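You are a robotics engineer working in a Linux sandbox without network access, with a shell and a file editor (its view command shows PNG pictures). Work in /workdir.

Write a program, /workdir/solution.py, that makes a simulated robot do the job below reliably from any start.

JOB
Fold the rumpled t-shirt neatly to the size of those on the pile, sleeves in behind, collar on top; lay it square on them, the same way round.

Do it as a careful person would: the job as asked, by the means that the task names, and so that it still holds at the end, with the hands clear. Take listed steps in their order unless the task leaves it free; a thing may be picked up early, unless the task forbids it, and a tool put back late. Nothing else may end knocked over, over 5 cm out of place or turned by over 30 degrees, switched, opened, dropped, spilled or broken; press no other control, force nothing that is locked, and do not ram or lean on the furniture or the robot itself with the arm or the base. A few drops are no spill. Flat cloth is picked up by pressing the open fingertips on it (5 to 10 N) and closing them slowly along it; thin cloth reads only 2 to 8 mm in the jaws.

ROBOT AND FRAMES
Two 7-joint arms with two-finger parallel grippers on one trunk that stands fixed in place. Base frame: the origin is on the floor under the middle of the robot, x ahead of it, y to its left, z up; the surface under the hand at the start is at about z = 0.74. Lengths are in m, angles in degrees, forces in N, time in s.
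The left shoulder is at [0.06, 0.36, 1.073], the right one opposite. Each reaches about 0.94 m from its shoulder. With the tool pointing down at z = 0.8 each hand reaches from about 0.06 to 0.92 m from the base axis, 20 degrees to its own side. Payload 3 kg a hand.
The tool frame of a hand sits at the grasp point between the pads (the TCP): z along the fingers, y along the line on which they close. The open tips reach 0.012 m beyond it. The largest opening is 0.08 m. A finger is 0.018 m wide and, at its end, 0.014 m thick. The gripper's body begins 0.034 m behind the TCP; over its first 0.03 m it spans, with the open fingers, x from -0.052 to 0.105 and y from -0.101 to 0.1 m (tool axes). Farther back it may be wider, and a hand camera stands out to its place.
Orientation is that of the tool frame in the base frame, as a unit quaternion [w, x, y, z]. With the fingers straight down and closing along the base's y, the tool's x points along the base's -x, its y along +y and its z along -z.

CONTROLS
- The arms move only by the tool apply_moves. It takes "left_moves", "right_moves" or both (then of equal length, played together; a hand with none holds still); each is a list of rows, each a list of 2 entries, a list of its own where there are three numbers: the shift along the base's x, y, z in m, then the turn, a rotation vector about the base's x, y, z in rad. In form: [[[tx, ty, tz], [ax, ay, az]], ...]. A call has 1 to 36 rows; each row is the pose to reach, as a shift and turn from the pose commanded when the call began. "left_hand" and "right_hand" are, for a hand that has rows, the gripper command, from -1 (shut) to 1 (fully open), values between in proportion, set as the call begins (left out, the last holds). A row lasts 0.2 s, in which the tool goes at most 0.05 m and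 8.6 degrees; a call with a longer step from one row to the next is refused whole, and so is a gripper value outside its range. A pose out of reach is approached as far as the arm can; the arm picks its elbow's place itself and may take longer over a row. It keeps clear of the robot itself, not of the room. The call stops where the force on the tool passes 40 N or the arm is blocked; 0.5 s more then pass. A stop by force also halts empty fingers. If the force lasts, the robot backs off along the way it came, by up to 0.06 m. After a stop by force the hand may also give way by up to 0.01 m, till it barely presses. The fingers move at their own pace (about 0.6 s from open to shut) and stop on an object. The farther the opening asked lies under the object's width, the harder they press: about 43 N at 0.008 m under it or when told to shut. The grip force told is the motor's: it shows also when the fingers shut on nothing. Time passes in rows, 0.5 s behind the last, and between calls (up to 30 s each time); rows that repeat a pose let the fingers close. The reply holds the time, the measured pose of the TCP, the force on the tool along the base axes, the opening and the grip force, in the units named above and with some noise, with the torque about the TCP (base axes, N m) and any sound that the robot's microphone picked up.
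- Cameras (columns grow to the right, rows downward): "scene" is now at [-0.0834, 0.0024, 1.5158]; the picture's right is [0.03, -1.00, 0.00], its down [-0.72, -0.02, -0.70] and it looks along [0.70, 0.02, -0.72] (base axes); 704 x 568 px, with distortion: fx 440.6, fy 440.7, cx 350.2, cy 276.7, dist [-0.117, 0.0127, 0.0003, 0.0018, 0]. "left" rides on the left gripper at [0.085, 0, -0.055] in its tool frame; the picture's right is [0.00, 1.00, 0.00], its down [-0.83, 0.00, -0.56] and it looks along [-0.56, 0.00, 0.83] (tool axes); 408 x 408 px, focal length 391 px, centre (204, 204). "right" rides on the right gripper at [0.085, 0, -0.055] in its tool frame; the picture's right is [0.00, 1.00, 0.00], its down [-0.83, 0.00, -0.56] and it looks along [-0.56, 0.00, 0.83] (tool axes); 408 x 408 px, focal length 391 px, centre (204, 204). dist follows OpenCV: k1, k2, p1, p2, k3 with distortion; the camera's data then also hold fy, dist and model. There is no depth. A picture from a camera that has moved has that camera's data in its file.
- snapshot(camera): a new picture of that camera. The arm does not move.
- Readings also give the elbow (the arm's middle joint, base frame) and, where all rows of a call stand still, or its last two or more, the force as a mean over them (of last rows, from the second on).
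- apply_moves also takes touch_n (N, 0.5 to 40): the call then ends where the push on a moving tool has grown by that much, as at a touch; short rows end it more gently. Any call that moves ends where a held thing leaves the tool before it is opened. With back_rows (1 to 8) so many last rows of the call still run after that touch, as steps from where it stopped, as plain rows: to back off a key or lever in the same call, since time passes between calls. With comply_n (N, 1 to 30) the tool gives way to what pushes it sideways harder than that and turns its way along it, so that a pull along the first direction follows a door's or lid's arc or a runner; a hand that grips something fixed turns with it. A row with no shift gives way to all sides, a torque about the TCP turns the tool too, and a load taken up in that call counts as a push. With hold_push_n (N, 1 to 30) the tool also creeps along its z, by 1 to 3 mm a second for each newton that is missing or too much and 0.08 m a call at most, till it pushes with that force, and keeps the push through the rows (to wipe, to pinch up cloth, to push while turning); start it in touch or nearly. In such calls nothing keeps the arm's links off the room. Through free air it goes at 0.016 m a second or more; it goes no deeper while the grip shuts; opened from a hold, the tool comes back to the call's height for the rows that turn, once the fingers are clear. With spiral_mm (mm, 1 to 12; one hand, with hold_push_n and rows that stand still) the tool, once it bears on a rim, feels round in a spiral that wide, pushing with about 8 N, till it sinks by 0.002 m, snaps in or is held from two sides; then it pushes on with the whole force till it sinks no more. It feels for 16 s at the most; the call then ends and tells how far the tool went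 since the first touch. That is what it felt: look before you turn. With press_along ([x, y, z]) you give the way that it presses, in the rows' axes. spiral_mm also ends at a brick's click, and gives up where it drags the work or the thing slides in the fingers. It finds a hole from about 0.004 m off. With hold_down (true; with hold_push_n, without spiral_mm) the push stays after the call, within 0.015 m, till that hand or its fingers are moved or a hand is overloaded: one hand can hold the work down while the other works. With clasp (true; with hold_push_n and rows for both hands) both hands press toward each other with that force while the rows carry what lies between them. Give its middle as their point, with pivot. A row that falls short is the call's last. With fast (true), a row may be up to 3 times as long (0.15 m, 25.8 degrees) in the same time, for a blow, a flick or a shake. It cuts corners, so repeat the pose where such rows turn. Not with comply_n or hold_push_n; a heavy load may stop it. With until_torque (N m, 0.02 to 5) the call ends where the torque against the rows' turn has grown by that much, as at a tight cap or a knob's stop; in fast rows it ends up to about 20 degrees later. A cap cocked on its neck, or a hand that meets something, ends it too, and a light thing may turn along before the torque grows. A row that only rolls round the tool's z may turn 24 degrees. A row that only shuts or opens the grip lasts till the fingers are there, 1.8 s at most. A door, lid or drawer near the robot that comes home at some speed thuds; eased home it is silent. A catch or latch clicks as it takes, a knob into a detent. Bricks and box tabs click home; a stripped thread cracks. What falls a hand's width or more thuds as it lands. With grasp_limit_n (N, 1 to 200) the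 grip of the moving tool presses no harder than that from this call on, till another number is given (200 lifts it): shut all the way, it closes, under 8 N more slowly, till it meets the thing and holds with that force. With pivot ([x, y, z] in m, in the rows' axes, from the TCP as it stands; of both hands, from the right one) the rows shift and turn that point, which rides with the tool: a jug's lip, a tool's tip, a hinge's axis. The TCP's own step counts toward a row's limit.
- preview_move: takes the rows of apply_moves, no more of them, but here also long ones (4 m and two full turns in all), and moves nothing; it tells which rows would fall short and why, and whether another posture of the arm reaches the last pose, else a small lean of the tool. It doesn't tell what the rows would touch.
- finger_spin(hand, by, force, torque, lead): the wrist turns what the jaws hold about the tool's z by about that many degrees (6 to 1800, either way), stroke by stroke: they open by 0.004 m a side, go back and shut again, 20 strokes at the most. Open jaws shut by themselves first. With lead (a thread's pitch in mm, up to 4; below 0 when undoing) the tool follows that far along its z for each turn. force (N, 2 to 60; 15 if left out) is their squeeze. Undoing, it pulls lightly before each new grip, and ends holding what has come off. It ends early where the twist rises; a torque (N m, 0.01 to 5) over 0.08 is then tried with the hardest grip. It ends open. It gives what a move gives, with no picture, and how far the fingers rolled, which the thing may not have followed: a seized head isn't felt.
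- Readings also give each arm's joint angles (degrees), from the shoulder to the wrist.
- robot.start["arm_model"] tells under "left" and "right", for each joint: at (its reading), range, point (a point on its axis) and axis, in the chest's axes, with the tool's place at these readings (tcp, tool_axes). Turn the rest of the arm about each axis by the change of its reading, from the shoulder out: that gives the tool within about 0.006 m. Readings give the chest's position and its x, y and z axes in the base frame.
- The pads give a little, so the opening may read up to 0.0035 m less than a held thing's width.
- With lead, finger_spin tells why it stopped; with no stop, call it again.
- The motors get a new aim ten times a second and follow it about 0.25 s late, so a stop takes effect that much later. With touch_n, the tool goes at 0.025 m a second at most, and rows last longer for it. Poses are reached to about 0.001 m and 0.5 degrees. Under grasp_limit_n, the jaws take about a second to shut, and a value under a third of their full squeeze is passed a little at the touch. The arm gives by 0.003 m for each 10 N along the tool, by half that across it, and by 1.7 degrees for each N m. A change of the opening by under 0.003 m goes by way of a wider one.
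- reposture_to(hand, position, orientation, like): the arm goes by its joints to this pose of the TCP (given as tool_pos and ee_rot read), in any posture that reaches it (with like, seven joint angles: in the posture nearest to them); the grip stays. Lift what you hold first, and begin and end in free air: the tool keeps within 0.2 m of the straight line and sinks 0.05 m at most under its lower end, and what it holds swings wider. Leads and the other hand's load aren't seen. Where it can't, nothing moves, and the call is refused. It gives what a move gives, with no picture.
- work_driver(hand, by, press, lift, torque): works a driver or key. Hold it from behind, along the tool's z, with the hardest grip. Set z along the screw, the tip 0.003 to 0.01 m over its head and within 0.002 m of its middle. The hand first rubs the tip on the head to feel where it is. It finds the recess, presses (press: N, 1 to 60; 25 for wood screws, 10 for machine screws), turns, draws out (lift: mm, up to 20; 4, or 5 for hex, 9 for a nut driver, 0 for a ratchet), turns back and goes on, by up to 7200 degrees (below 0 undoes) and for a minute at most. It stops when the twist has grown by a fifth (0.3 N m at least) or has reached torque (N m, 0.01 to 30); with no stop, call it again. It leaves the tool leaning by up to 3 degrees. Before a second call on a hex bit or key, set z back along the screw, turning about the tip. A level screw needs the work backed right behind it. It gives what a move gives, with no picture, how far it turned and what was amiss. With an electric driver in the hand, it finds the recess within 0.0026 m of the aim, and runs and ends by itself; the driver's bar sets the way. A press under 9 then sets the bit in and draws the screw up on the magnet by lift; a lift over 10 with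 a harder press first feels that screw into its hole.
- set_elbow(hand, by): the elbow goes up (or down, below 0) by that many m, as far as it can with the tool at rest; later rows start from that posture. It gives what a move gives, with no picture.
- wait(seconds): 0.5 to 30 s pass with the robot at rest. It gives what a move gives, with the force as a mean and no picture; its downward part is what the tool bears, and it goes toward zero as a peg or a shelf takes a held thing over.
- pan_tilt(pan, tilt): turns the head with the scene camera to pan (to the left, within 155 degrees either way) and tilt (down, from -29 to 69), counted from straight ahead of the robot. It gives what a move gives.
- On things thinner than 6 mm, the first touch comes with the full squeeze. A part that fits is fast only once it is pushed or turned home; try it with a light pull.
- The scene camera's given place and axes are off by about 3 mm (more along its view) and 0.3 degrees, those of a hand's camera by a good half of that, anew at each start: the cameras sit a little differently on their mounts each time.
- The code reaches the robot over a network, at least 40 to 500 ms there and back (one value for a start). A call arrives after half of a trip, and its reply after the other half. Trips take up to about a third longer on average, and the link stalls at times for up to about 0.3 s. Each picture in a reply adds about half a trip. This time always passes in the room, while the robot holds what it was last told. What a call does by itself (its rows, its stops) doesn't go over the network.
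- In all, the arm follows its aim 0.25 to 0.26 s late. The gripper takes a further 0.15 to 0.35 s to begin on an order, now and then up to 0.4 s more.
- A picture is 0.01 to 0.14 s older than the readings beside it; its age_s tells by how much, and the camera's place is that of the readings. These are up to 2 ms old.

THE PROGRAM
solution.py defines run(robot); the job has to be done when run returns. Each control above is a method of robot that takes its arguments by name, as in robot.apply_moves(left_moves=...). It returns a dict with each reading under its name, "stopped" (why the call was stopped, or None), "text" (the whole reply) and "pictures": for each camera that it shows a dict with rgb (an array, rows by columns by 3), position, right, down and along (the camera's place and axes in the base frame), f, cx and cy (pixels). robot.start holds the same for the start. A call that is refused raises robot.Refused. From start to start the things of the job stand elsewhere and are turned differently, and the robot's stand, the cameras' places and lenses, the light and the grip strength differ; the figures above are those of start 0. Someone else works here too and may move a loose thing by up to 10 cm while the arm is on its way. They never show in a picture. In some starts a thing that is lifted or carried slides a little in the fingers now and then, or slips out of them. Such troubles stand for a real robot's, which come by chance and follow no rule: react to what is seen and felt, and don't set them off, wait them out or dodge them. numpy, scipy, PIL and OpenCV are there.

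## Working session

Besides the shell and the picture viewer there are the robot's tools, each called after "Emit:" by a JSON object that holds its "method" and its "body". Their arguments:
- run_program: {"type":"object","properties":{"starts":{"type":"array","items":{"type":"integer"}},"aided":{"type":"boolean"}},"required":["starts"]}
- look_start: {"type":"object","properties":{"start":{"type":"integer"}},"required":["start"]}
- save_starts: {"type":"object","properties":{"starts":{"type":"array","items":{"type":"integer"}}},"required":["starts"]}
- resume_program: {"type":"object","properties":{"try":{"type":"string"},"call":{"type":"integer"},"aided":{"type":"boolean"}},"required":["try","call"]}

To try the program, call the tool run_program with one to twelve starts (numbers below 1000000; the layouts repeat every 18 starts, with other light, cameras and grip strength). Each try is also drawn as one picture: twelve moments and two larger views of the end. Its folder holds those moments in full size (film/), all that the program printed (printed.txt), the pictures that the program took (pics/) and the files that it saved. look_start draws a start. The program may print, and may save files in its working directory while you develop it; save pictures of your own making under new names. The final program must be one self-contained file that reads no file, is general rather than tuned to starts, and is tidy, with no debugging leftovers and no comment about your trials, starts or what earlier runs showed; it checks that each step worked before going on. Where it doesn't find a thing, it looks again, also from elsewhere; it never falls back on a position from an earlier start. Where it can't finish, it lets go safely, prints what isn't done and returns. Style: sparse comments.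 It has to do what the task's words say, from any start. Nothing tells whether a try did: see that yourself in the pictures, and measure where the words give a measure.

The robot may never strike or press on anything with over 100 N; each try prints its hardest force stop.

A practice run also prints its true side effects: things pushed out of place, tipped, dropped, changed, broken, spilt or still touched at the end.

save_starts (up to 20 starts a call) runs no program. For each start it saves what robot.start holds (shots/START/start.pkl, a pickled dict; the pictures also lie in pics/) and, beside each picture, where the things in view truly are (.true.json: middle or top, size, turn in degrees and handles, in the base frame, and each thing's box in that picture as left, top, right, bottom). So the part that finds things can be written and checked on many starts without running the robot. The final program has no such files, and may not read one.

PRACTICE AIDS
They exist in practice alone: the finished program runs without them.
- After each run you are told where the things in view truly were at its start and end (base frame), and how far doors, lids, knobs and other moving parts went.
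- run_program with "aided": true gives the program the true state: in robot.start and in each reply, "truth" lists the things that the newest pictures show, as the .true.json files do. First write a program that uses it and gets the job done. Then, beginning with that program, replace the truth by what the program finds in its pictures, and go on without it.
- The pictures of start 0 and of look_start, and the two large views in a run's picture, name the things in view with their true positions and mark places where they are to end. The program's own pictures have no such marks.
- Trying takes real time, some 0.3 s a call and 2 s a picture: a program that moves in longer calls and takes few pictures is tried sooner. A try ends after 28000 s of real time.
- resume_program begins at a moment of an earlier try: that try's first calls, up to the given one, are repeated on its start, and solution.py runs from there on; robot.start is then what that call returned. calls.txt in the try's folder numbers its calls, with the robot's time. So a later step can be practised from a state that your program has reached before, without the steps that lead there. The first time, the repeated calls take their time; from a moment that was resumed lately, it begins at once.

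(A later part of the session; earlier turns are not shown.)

View /tmp/m.png

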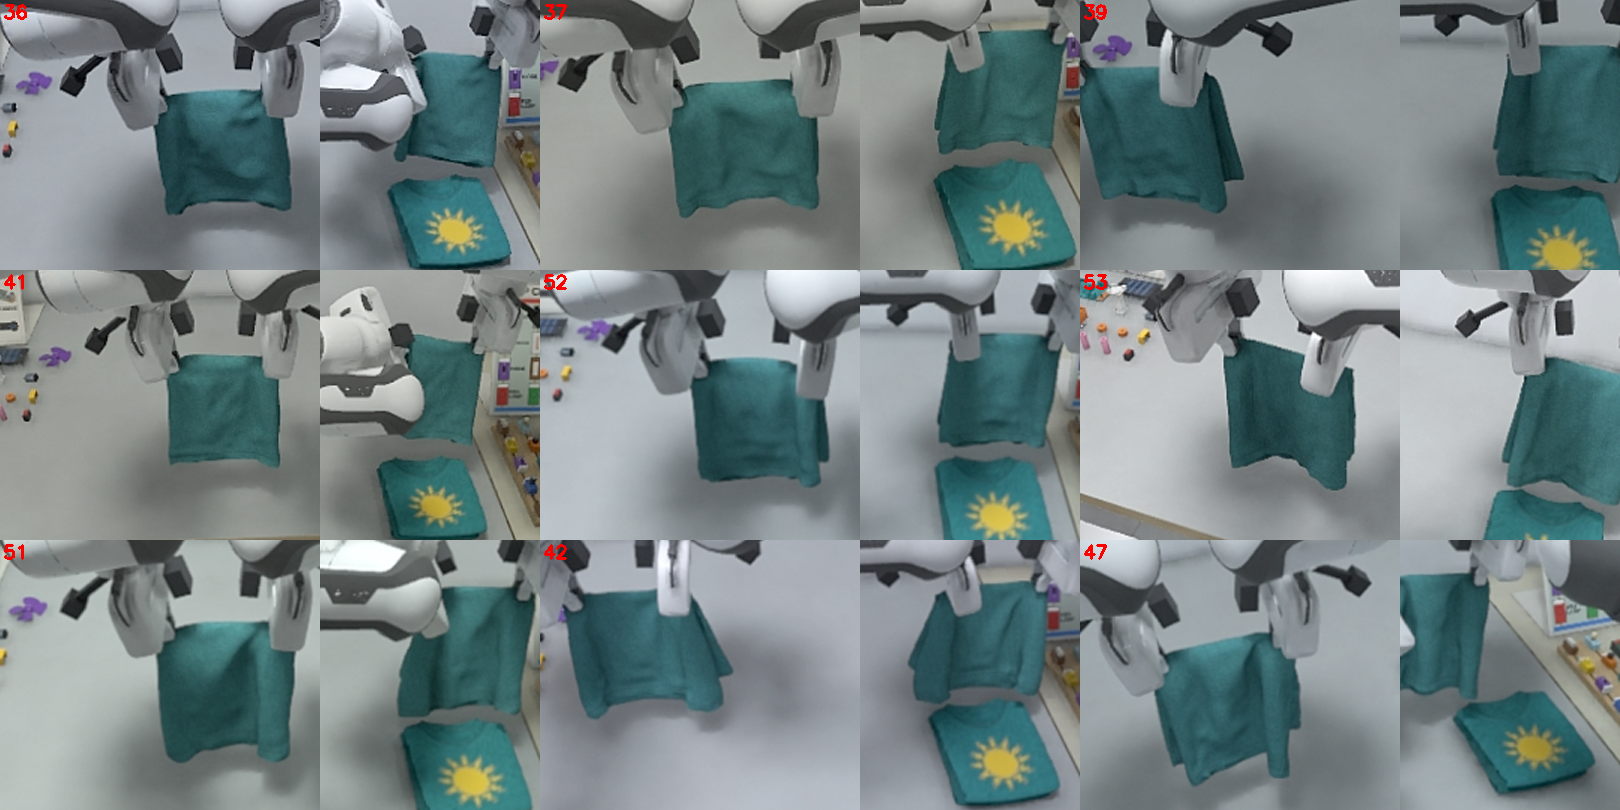

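```bash
cd /workdir; wc -l dev/p*.py; cat dev/p1_core.py
```

```text
  369 dev/p1_core.py
  238 dev/p2_arms.py
  667 dev/p3_job.py
   80 dev/p9_debug.py
 1354 total
"""Spread a rumpled t-shirt, fold it to the size of the pile and lay it on the pile.

Points and directions on the table are complex numbers x + iy in the base frame.
"""
import contextlib
import functools
import itertools

import cv2
import numpy as np
from scipy import ndimage
from scipy.spatial import cKDTree
from scipy.spatial.transform import Rotation

HANDS = ("left", "right")
SIDE = {"left": 1, "right": -1}
OTHER = {"left": "right", "right": "left"}
SHOULDER = {h: np.array([0.06, 0.36 * SIDE[h], 1.073]) for h in HANDS}
TABLE_Z = 0.742
TIP = 0.012
ARM_SPAN = 0.705

CELL = 0.002
ORIGIN = 0.15 - 0.85j
RAYS = 12
GRID = ORIGIN + CELL * (np.arange(500)[:, None] + 1j * np.arange(950))


class Trouble(Exception):
    """A step did not work; the job goes on from a fresh look."""


class Unseen(Trouble):
    """A thing was not found in the pictures."""


class Spent(Exception):
    """There is no time left to begin anew."""


def unit(z):
    return z / (np.abs(z) + 1e-12)


def dot(a, b):
    return (a * np.conj(b)).real


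def xyz(p, z):
    return np.array([p.real, p.imag, z])


def flat(p):
    return complex(p[0], p[1])


def pairs(z):
    return np.stack([np.real(z), np.imag(z)], -1)


def heading(z):
    return float(np.degrees(np.angle(z)))


def toward(degrees):
    return np.exp(1j * np.radians(degrees))


# ---------------------------------------------------------------- pictures

def project(cam, points):
    """Pixel columns and rows of base-frame points, and their depth."""
    p = points - cam["position"]
    depth = p @ cam["along"]
    x, y = (p @ cam[axis] / np.maximum(depth, 1e-3) for axis in ("right", "down"))
    k1, k2, p1, p2, k3 = cam.get("dist", np.zeros(5))
    r = np.minimum(x * x + y * y, 2.0)
    s = 1 + k1 * r + k2 * r ** 2 + k3 * r ** 3
    u = cam["f"] * (x * s + 2 * p1 * x * y + p2 * (r + 2 * x * x)) + cam["cx"]
    v = cam.get("fy", cam["f"]) * (y * s + p1 * (r + 2 * y * y) + 2 * p2 * x * y) + cam["cy"]
    return u, v, depth


def grey_balance(rgb):
    """Channel gains that make the room's grey surfaces neutral."""
    p = rgb.reshape(-1, 3)[::7].astype(np.float32)
    top = p.max(1)
    p = p[(top > 60) & (top < 245) & (top - p.min(1) < 0.25 * top)]
    return 1 / np.median(p / p.mean(1, keepdims=True), 0) if len(p) > 500 else np.ones(3)


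def colours(rgb):
    """Where the shirts' teal and their print's yellow show."""
    r, g, b = np.moveaxis(rgb + 2, -1, 0)
    teal = (g - r > 0.15 * (g + r)) & (np.abs(g - b) < 0.1 * (g + b)) & (g - r > 8)
    yellow = (g - b > 0.15 * (g + b)) & (r > 0.6 * g) & (g > 0.65 * r) & (g > 45)
    return teal, yellow


def sample(cam, points):
    """The picture's colours at a grid of points, and which of them it shows."""
    u, v, _ = project(cam, points)
    u, v = u.astype(np.float32), v.astype(np.float32)
    return cv2.remap(cam["rgb"], u, v, cv2.INTER_LINEAR), cv2.remap(cam["usable"], u, v, cv2.INTER_NEAREST) > 0


class View:
    """A picture laid on the level plane at height z, as maps over GRID."""

    def __init__(self, cam, z=TABLE_Z + 0.004):
        self.cam = cam
        self.rgb, self.seen = sample(cam, np.dstack([GRID.real, GRID.imag, np.full(GRID.shape, z)]))
        teal, yellow = colours(self.rgb)
        self.teal = teal & self.seen
        self.print = set_in(yellow & self.seen, self.teal)
        self.cloth = solid(self.teal | self.print)

    def suns(self):
        """(middle, area) of each print that shows whole or nearly."""
        parts = [b & self.print for b in blobs(grow(self.print, 0.006), 0.005)]
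        return [(GRID[part].mean(), area(part)) for part in parts]

    def rays(self, sun):
        """A number whose angle turns RAYS times as fast as the print does."""
        z = GRID[self.print] - sun
        return np.sum(unit(z[np.abs(z) < 0.07]) ** RAYS)


def set_in(spots, ground):
    """Those spots whose rim lies largely on the ground."""
    count, labels = cv2.connectedComponents(spots.astype(np.uint8))
    rim = cv2.dilate(labels.astype(np.float32), np.ones((11, 11))).astype(int) * ~spots
    share = np.bincount(rim[ground], minlength=count) / np.maximum(np.bincount(rim.ravel(), minlength=count), 1)
    return spots & (share > 0.35)[labels]


def disc(radius):
    n = 2 * int(round(radius / CELL)) + 1
    return cv2.getStructuringElement(cv2.MORPH_ELLIPSE, (n, n))


def grow(mask, by):
    op = cv2.dilate if by > 0 else cv2.erode
    return op(mask.astype(np.uint8), disc(abs(by))) > 0


def solid(mask):
    """The mask without specks, cracks and holes."""
    mask = cv2.morphologyEx(mask.astype(np.uint8), cv2.MORPH_CLOSE, disc(0.002))
    rims, _ = cv2.findContours(mask, cv2.RETR_EXTERNAL, cv2.CHAIN_APPROX_SIMPLE)
    cv2.drawContours(mask, rims, -1, 1, -1)
    return cv2.morphologyEx(mask, cv2.MORPH_OPEN, disc(0.002)) > 0


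def blobs(mask, least):
    """Connected parts of at least that area, the largest first."""
    _, labels, stats, _ = cv2.connectedComponentsWithStats(mask.astype(np.uint8))
    sizes = stats[1:, cv2.CC_STAT_AREA] * CELL ** 2
    return [labels == i + 1 for i in np.argsort(-sizes) if sizes[i] >= least]


def area(mask):
    return np.count_nonzero(mask) * CELL ** 2


def cells(points):
    c = (np.asarray(points) - ORIGIN) / CELL
    return (np.clip(np.round(c.real).astype(int), 0, GRID.shape[0] - 1),
            np.clip(np.round(c.imag).astype(int), 0, GRID.shape[1] - 1))


def paint(polygon):
    mask = np.zeros(GRID.shape, np.uint8)
    corners = np.round(pairs((polygon - ORIGIN) / CELL)[:, ::-1] * 8).astype(np.int32)
    return cv2.fillPoly(mask, [corners], 1, shift=3) > 0


def overlap(a, b):
    return np.count_nonzero(a & b) / max(np.count_nonzero(a | b), 1)


class Outline:
    """A closed line, evenly sampled anticlockwise, with outward normals."""
    STEP = 0.004

    def __init__(self, polygon):
        if np.sum((np.conj(polygon) * np.roll(polygon, -1)).imag) < 0:
            polygon = polygon[::-1]
        ring = np.append(polygon, polygon[0])
        s = np.append(0, np.cumsum(np.abs(np.diff(ring))))
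        self.points = np.interp(np.arange(0, s[-1], self.STEP), s, ring)
        self.normals = -1j * unit(np.roll(self.points, -2) - np.roll(self.points, 2))

    @classmethod
    def of(cls, mask):
        rims, _ = cv2.findContours(mask.astype(np.uint8), cv2.RETR_EXTERNAL, cv2.CHAIN_APPROX_NONE)
        rim = max(rims, key=len)[:, 0].astype(float)
        rim = ndimage.gaussian_filter1d(rim, 1.0, axis=0, mode="wrap")
        return cls(ORIGIN + CELL * (rim[:, 1] + 1j * rim[:, 0]))

    def corners(self, least=40):
        """(point, inward direction, degrees that the line turns) for each convex corner."""
        back = unit(np.roll(self.points, 7) - self.points)
        ahead = unit(np.roll(self.points, -7) - self.points)
        turn = np.degrees(np.angle(ahead / -back))
        peaks = (turn >= least) & (turn == ndimage.maximum_filter1d(turn, 11, mode="wrap"))
        return [(self.points[i], unit(back[i] + ahead[i]), turn[i]) for i in np.flatnonzero(peaks)]


# ---------------------------------------------------------------- the shirt's cut

# From the middle of the hem: real part toward the collar, imaginary part to one side.
CUT = {"hem": 0.157j, "armpit": 0.25 + 0.157j, "cuff": 0.237 + 0.19j, "sleeve": 0.31 + 0.241j,
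       "shoulder": 0.385 + 0.14j, "yoke": 0.417 + 0.07j, "neck": 0.435 + 0.053j}
NAPE = 0.423
LENGTH = CUT["neck"].real
CHEST = 0.29


def mirrored(z, side):
    return z if side > 0 else np.conj(z)


class Shape:
    """The shirt's outline in its own axes, lying flat or with parts folded in."""

    def __init__(self, points):
        self.points, self.line = points, Outline(points)
        self.centre = self.line.points.mean()
        self.tree = cKDTree(np.hstack([pairs(self.line.points), 0.03 * pairs(self.line.normals)]))

    def folded(self, outward, at):
        kept = []
        for a, b in zip(self.points, np.roll(self.points, -1)):
            da, db = dot(a, outward) - at, dot(b, outward) - at
            if da <= 0:
                kept.append(a)
            if da * db < 0:
                kept.append(a + (b - a) * da / (da - db))
        return Shape(np.array(kept))

    def sides_in(self, half_width, sides=(1, -1)):
        return functools.reduce(lambda shape, side: shape.folded(1j * side, half_width), sides, self)


FLAT = Shape(np.array([*CUT.values(), NAPE, *np.conj(list(CUT.values()))[::-1]]))
BODY_PANEL = FLAT.sides_in(CUT["hem"].imag)
SLEEVES = {side: FLAT.folded(-1j * side, -CUT["hem"].imag - 0.001) for side in (1, -1)}
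FOLDED = FLAT.sides_in(0.09).folded(-1, -LENGTH / 2)


class Layout:
    """A shape set on the table so that it explains as much as it can of an outline."""

    def __init__(self, mask, shape=FLAT, roughly=None):
        self.mask, self.shape, self.line = mask, shape, Outline.of(mask)
        fits = [self.refine(*guess) for guess in self.guesses(roughly)]
        self.score, self.origin, self.axis = max(fits, key=lambda f: f[0])
        self.match = overlap(mask, paint(self.place(shape.points)))
        self.corners = self.line.corners()

    def place(self, z):
        return self.origin + self.axis * z

    def local(self, z):
        return (z - self.origin) / self.axis

    def guesses(self, roughly):
        p, n = self.line.points[::2], self.line.normals[::2]
        q, m = self.shape.line.points[::2] - self.shape.centre, self.shape.line.normals[::2]
        centre, found = p.mean(), []
        for axis in toward(np.arange(0, 360, 6)):
            if roughly is None or dot(axis, roughly) > 0.75:
                i, j = np.nonzero(dot(n[:, None], m * axis) > 0.98)
                votes = (p[i] - q[j] * axis - centre) / 0.01
                hist = np.histogram2d(votes.real, votes.imag, 61, [[-30.5, 30.5]] * 2)[0]
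                hist = ndimage.gaussian_filter(hist, 0.9)
                a, b = np.unravel_index(hist.argmax(), hist.shape)
                found.append((hist.max(), centre + 0.01 * complex(a - 30, b - 30) - self.shape.centre * axis, axis))
        return [f[1:] for f in sorted(found, key=lambda f: -f[0])[:24]]

    def matches(self, origin, axis):
        z = (self.line.points[::2] - origin) / axis
        gap, j = self.shape.tree.query(np.hstack([pairs(z), 0.03 * pairs(self.line.normals[::2] / axis)]))
        return z, self.shape.line.points[j], self.shape.line.normals[j], gap

    def refine(self, origin, axis):
        centre = self.shape.centre
        for width in (0.025, 0.02, 0.015, 0.012, 0.01, 0.01):
            z, q, m, gap = self.matches(origin, axis)
            w = np.exp(-0.5 * (gap / width) ** 2)
            rows = np.stack([m.real, m.imag, dot(1j * (q - centre), m)], 1)
            step = np.linalg.solve(rows.T @ (rows * w[:, None]) + np.diag([0.5, 0.5, 0.02]), rows.T @ (w * dot(z - q, m)))
            origin += axis * (complex(step[0], step[1]) - 1j * centre * step[2])
            axis *= np.exp(1j * step[2])
        ring = pairs(self.shape.points).astype(np.float32)
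        beyond = np.array([cv2.pointPolygonTest(ring, (c.real, c.imag), True) for c in z]) < -0.02
        return 2 * Outline.STEP * (w.sum() - 0.5 * beyond.sum()), origin, axis

    def corner(self, name, side, within=0.03):
        """The outline's corner at that point of the pattern, if it shows."""
        z, points = mirrored(CUT[name], side), FLAT.points
        i = int(np.argmin(np.abs(points - z)))
        inward = self.axis * unit(unit(points[i - 1] - z) + unit(points[(i + 1) % len(points)] - z))
        near = [c[0] for c in self.corners if abs(c[0] - self.place(z)) < within and dot(c[1], inward) > 0.75]
        return min(near, key=lambda c: abs(c - self.place(z)), default=None)

    def nearest(self, z):
        return self.line.points[np.argmin(np.abs(self.line.points - self.place(z)))]

    def shows(self, a, b):
        """The share of a line in the shirt's axes along which the cloth ends."""
        return np.mean([abs(self.nearest(z) - self.place(z)) < 0.02 for z in np.linspace(a, b, 20)])

    def misfit(self):
        """How far the outline and the shape's lie apart, but for their worst twentieth."""
        gaps = np.abs(self.line.points[:, None] - self.place(self.shape.line.points))
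        return max(np.percentile(gaps.min(axis), 95) for axis in (0, 1))

    def rim(self, z, outward):
        """Where the cloth ends, going from a point in a direction, both in the shirt's axes."""
        ray = self.place(z + outward * np.arange(0, 0.5, 0.001))
        return ray[max(np.argmin(self.mask[cells(ray)]) - 1, 0)]

    def covers(self, shape):
        region = paint(self.place(shape.points))
        return area(region & grow(self.mask, 0.006)) / area(region)

    def excess(self, by=0.012):
        return area(self.mask & ~grow(paint(self.place(self.shape.points)), by))


class Box:
    """The rectangle round a folded shirt; its axis points from the fold to the collar."""

    def __init__(self, layout):
        own = layout.matches(layout.origin, layout.axis)[3] < 0.025
        points, normals = layout.line.points[::2][own], layout.line.normals[::2][own]
        self.axis = layout.axis
        for least in (0.6, 0.8):
            turn = (normals / self.axis) ** 4
            self.axis *= np.exp(0.25j * np.angle(turn[turn.real > least].sum()))
        z, n = points / self.axis, normals / self.axis
        edges = z.imag[n.imag < -0.9], z.imag[n.imag > 0.9], z.real[n.real < -0.9]
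        if min(map(len, edges)) < 3:
            raise Trouble("an edge of the folded shirt does not show")
        right, left, fold = map(np.median, edges)
        self.fold = self.axis * complex(fold, (left + right) / 2)
        self.width, self.length = left - right, z.real.max() - fold

    @property
    def centre(self):
        return self.fold + self.axis * self.length / 2

    def corners(self, margin):
        a, b = self.length / 2 + margin, self.width / 2 + margin
        return self.centre + self.axis * np.array([a + 1j * b, -a + 1j * b, -a - 1j * b, a - 1j * b])


def folded_shirt(view):
    """The layout and the print's middle of the neatest folded shirt that lies print up."""
    fits = []
    for (sun, _), blob in itertools.product(view.suns(), blobs(view.cloth, 0.02)):
        if blob[cells(sun)]:
            layouts = [Layout(blob & (np.abs(GRID - sun) < 0.22), FOLDED, 1j ** k) for k in range(4)]
            fits += [(f, sun) for f in layouts if f.score > 0.25 and abs(f.place(CHEST) - sun) < 0.04]
    if not fits:
        raise Unseen("the pile was not found")
    return max(fits, key=lambda f: f[0].score - 5 * abs(f[0].place(CHEST) - f[1]))
```

```bash
cd /workdir; cat dev/p2_arms.py; cat dev/p9_debug.py; cat dev/build.sh; cat dev/s.sh
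```

```text
# ---------------------------------------------------------------- arms

DOWN = Rotation.from_quat([0, 1, 0, 0])
BODY = np.array([[x, y, z] for x in np.linspace(-0.052, 0.105, 9) for y in np.linspace(-0.101, 0.101, 11)
                 for z in (-0.034, -0.064, -0.1)])
CAMERA = np.array([0.085, 0, -0.055])
SIGHT = np.array([-0.454, 0, 0.891])


class Pose:
    """A hand's place, the heading that its camera faces, and the fingers' lean from straight down (degrees)."""

    def __init__(self, p, z, yaw, lean=0j):
        self.p, self.z, self.yaw, self.lean = complex(p), float(z), float(yaw), complex(lean)

    def but(self, **changes):
        return Pose(**{**vars(self), **changes})

    def blend(self, other, s):
        return Pose(**{k: v + s * (getattr(other, k) - v) for k, v in vars(self).items()})

    @property
    def position(self):
        return xyz(self.p, self.z)

    @property
    def rotation(self):
        return tilt(self.lean) * Rotation.from_euler("z", self.yaw, degrees=True) * DOWN

    def body(self):
        return self.position + self.rotation.apply(BODY)

    def wrist(self):
        return self.position + self.rotation.apply([0, 0, -0.2])

    def clears_table(self):
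        return self.body()[:, 2].min() > TABLE_Z + 0.012


def tilt(lean):
    return Rotation.from_rotvec(xyz(-1j * lean, 0), degrees=True)


def wrist_yaw(hand, yaw):
    """The same heading, counted within the turn that this wrist can make."""
    middle = -70 * SIDE[hand]
    return (yaw - middle + 180) % 360 - 180 + middle


def span(hand, pose):
    """How far the wrist has to be from the shoulder."""
    fingers = tilt(pose.lean).apply([0, 0, -1])
    v = pose.position - 0.207 * fingers - SHOULDER[hand]
    along = v @ fingers
    return float(np.hypot(along, np.linalg.norm(v - along * fingers) - 0.088))


def leaning(hand, pose, margin=0.015):
    """The pose with as much more lean away from the shoulder as the reach asks and the table allows."""
    away, best = unit(pose.p - flat(SHOULDER[hand])), pose
    for more in range(3, 66, 3):
        trial = pose.but(lean=pose.lean + more * away)
        if span(hand, best) <= ARM_SPAN - margin or not trial.clears_table():
            break
        best = trial
    return best


def feasible(stop):
    """Whether the hands reach these poses and leave each other room."""
    if any(span(hand, pose) > ARM_SPAN for hand, pose in stop.items()):
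        return False
    if len(stop) == 1:
        return True
    a, b = stop.values()
    return np.linalg.norm(a.wrist() - b.wrist()) > 0.22 and cKDTree(a.body()).query(b.body())[0].min() > 0.025


def spaced(stop):
    """The stop with one wrist leaned away from the other as far as they need."""
    if len(stop) == 2:
        for more, (hand, pose) in itertools.product(range(0, 36, 4), stop.items()):
            trial = {**stop, hand: pose.but(lean=pose.lean + more * unit(flat(stop[OTHER[hand]].wrist() - pose.wrist())))}
            if trial[hand].clears_table() and feasible(trial):
                return trial
    return stop


def above(poses, height):
    return spaced({h: leaning(h, p.but(z=p.z + height), 0) for h, p in poses.items()})


def apart(poses):
    """The poses with each hand far enough to its own side for the arms to rise past each other."""
    lack = max(0.3 - (poses["left"].p - poses["right"].p).imag, 0) if len(poses) == 2 else 0
    return above({h: p.but(p=p.p + 0.5j * SIDE[h] * lack) for h, p in poses.items()}, 0)


def approach(poses):
    return [apart(above(poses, 0.12)), above(poses, 0.1)]


def level(centre, z, width, lean=8, across=1j):
    """Both hands on one line, their cameras outward."""
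    return spaced({h: leaning(h, Pose(centre + SIDE[h] * across * width / 2, z, heading(across / 1j) - 90 * SIDE[h],
                                      -lean * SIDE[h] * across)) for h in HANDS})


class Arms:
    def __init__(self, robot):
        self.robot, self.now = robot, robot.start
        self.gains = {name: grey_balance(cam["rgb"]) for name, cam in robot.start["pictures"].items()}
        self.postures = {h: np.array(self.now[h + "_joint angles"], float) for h in HANDS}
        self.shut, self.rested = set(), set()

    def call(self, name, **args):
        try:
            reply = getattr(self.robot, name)(**args)
        except self.robot.Refused as why:
            raise Trouble(f"{name} was refused: {why}")
        if "left_tool_pos" in reply:
            self.now = reply
        return reply

    def position(self, hand):
        return np.array(self.now[hand + "_tool_pos"], float)

    def rotation(self, hand):
        return Rotation.from_quat(np.roll(self.now[hand + "_ee_rot"], -1))

    def pose(self, hand):
        rotation, position = self.rotation(hand), self.position(hand)
        fingers = rotation.apply([0, 0, 1])
        lean = unit(flat(fingers)) * np.degrees(np.arccos(np.clip(-fingers[2], -1, 1)))
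        yaw = heading(flat((tilt(lean).inv() * rotation).apply([-1, 0, 0])))
        return Pose(flat(position), position[2], wrist_yaw(hand, yaw), lean)

    def holds(self, hand):
        return hand in self.shut and self.now[hand + "_grip_width"] > 0.0005

    def push(self, hand):
        return self.now[hand + "_wrist_force"][2]

    def picture(self, name):
        cam = dict(self.call("snapshot", camera=name)["pictures"][name])
        gain = self.gains.setdefault(name, grey_balance(cam["rgb"]))
        cam["rgb"] = cv2.GaussianBlur((cam["rgb"] * gain).astype(np.float32), (0, 0), 0.6)
        usable = np.ones(cam["rgb"].shape[:2], np.uint8)
        if name in HANDS:
            usable[int(0.72 * len(usable)):] = 0
        for hand in HANDS:
            if hand != name:
                self.blot_out(hand, cam, usable)
        cam["usable"] = usable
        return cam

    def blot_out(self, hand, cam, usable):
        """Mark where this arm may hide the table in a picture."""
        tcp, rotation = self.position(hand), self.rotation(hand)
        joints = [SHOULDER[hand] - [0, 0, 0.3], SHOULDER[hand], np.array(self.now[hand + "_elbow"]),
                  tcp + rotation.apply([0, 0, -0.21]), tcp + rotation.apply([0, 0, -0.13])]
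        balls = [(a + s * (b - a), 0.085) for a, b in zip(joints, joints[1:]) for s in np.linspace(0, 1, 10)]
        balls += [(tcp + rotation.apply([0, y, -0.065]), 0.04) for y in np.linspace(-0.08, 0.08, 5)]
        balls += [(tcp + rotation.apply(CAMERA), 0.025), (tcp + rotation.apply([0, 0, -0.015]), 0.022)]
        for centre, radius in balls:
            u, v, depth = project(cam, centre)
            if depth > 0.15 and depth > 0.6 * np.linalg.norm(centre - cam["position"]):
                cv2.circle(usable, (int(u), int(v)), int(cam["f"] * radius / depth), 0, -1)

    def rows(self, route, step):
        """Short steps through a list of stops, each a pose for every hand that moves."""
        here, rows = {h: self.pose(h) for h in route[0]}, []
        for stop in route:
            count = max(max(np.linalg.norm(stop[h].position - here[h].position) / step,
                            np.hypot(stop[h].yaw - here[h].yaw, abs(stop[h].lean - here[h].lean)) / 7.8) for h in here)
            count = max(1, int(np.ceil(count)))
            rows += [{h: here[h].blend(stop[h], (k + 1) / count) for h in here} for k in range(count)]
            here = stop
        return rows

    def shifts(self, rows):
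        return {h + "_moves": [[(row[h].position - self.position(h)).tolist(),
                                (row[h].rotation * self.rotation(h).inv()).as_rotvec().tolist()] for row in rows]
                for h in rows[0]}

    def grips(self, opening):
        for hand, width in opening.items():
            (self.shut.add if width == 0 else self.shut.discard)(hand)
        return {h + "_hand": width / 0.04 - 1 for h, width in opening.items()}

    def gap(self, stop):
        return max(np.linalg.norm(pose.position - self.position(h)) for h, pose in stop.items())

    def move(self, *route, step=0.045, opening=None, slack=0.015, **options):
        """Go through the stops; raise Trouble on a lost hold, a blow or a pose not reached."""
        rows, grips = self.rows(route, step), self.grips(opening or {})
        held = [h for h in HANDS if self.holds(h)]
        while rows:
            part = rows[:33]
            reply = self.call("apply_moves", **self.shifts(part), **grips, **options)
            if not all(self.holds(h) for h in held):
                raise Trouble("the cloth slipped out of a hand")
            if reply["stopped"] and "touch_n" in options:
                return False
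            # A row that falls a little short ends the call; the rest of the way follows in the next.
            gaps = [self.gap(row) for row in part]
            last = len(part) - 1 if gaps[-1] <= slack else int(np.argmin(gaps))
            if gaps[-1] > slack and (reply["stopped"] or gaps[last] > 0.025 or last in (0, len(rows) - 1)):
                raise Trouble(f"a move ended {gaps[-1]:.3f} m short ({reply['stopped'] or 'out of reach'})")
            rows = rows[last + 1:] and self.rows(rows[last + 1:], 0.048)
        return True

    def can(self, *route):
        rows = self.rows(route, 0.1)
        rows = rows[::-1][::len(rows) // 36 + 1][::-1]
        return "fall short" not in self.call("preview_move", **self.shifts(rows))["text"]

    def reposture(self, hand, pose):
        """Go to a pose by the joints, in the posture nearest to the arm's first."""
        self.call("reposture_to", hand=hand, position=pose.position.tolist(),
                  orientation=np.roll(pose.rotation.as_quat(), 1).tolist(), like=self.postures[hand].tolist())

    def unwind(self, hand):
        """Return to the arm's first resting posture if it has wandered off."""
        angles = np.array(self.now[hand + "_joint angles"], float)
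        if hand not in self.rested:
            self.rested.add(hand)
            self.postures[hand] = angles
        note("posture", hand, np.round(angles - self.postures[hand]).tolist())
        if np.abs(angles - self.postures[hand]).max() > 35:
            with contextlib.suppress(Trouble):
                self.reposture(hand, self.pose(hand))

    def stand(self, hands, rows, opening=None, **options):
        still = {h + "_moves": [[[0, 0, 0], [0, 0, 0]]] * rows for h in hands}
        return self.call("apply_moves", **still, **self.grips(opening or {}), **options)


# ---- development only
import time as _time
_count = [0, 0]


def _short(x):
    if isinstance(x, (list, tuple)):
        return "[" + ",".join(str(_short(y)) for y in x) + "]"
    return np.round(x, 3) if isinstance(x, (complex, float)) else x


def note(*a):
    with open("log.txt", "a") as f:
        print(*[_short(x) for x in a], file=f)


import os as _os, random as _random
_rng = _random.Random(_os.urandom(8))
_picks = {}
_defaults = {'cinset': (0.008, 0.02)}


def pick(name, *values):
    if name not in _picks:
        _picks[name] = _rng.choice(values or _defaults[name])
        note("pick", name, _picks[name])
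    return _picks[name]


def peek(job, tag, *cameras):
    for name in cameras or ("scene",):
        cam = job.arms.call("snapshot", camera=name)["pictures"][name]
        _count[1] += 1
        im = cam["rgb"][:, :, ::-1]
        if name == "scene":
            u, v, _ = project(cam, np.array([job.edge + 0.2, job.middle - 0.08, 0.85]))
            u, v = int(np.clip(u, 170, 704 - 170)), int(np.clip(v, 135, 568 - 135))
            im = im[v - 135:v + 135, u - 170:u + 170]
        cv2.imwrite(f"d{_count[1]:02d}_{tag}_{name}.png", (255 * (im / 255) ** 0.7).astype(np.uint8))


def draw(job, tag, points=(), layout=None, lines=()):
    _count[1] += 1
    rgb = job.views[0].rgb.copy()
    for v in job.views[1:]:
        if area(v.seen & job.shirt) > 0.93 * area(job.shirt):
            rgb[v.seen] = v.rgb[v.seen]
    im = (255 * (rgb[:, :, ::-1].clip(0, 255) / 255) ** 0.75).astype(np.uint8).copy()
    im[cells(Outline.of(job.shirt).points[::2])] = (0, 0, 255)
    if layout is not None:
        im[cells(layout.place(layout.shape.line.points))] = (255, 255, 255)
    for l in lines:
        im[cells(Outline(np.array(l)).points)] = (255, 0, 0)
    for p in points:
        i, j = cells(p)
        cv2.circle(im, (int(j), int(i)), 3, (255, 0, 255), 1)
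    i, j = cells(complex(job.edge, job.middle))
    im = im[max(i - 30, 0):i + 290, max(j - 225, 0):j + 175][::-1, ::-1]
    cv2.imwrite(f"d{_count[1]:02d}_{tag}.png", im)
    np.savez_compressed(f"d{_count[1]:02d}_{tag}.npz", shirt=job.shirt, print=job.print, edge=job.edge, middle=job.middle)
    note("draw", _count[1], tag, "after call", _count[0])


_plain = Arms.call


def _logged(self, name, **args):
    t = _time.time()
    r = _plain(self, name, **args)
    _count[0] += 1
    if name != "snapshot":
        extra = [l[:200] for l in r["text"].splitlines() if "short" in l or "sound" in l]
        note(f"[{_count[0]}] {name[:5]} t={r.get('clock')} real={_time.time() - t:.0f} {(r.get('stopped') or '')[:70]} {extra or ''}",
             *[f"{h[0]}:{np.round(self.position(h), 3).tolist()} w={self.now[h + '_grip_width'] * 1000:.1f} F={self.now[h + '_wrist_force']} e={np.round(self.now[h + '_elbow'], 2).tolist()}" for h in HANDS])
    return r


Arms.call = _logged
#!/bin/bash
cd /workdir; cat dev/p1_core.py dev/p2_arms.py dev/p3_job.py dev/p9_debug.py "$@" > solution.py; python3 -m py_compile solution.py
#!/bin/bash
/workdir/dev/sum.sh $1 "${2:-^room|^lay_|^posture|^hang|^pile |^crease|^layout}" | sed -E 's/l:\[[^]]*\] w=[0-9.]+ r:\[[^]]*\] w=[0-9.]+//; s/\[\[(left|right).*//' | awk '/^==/{printf "\n%s\n",$0;next}{printf "%s | ",$0}'
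```

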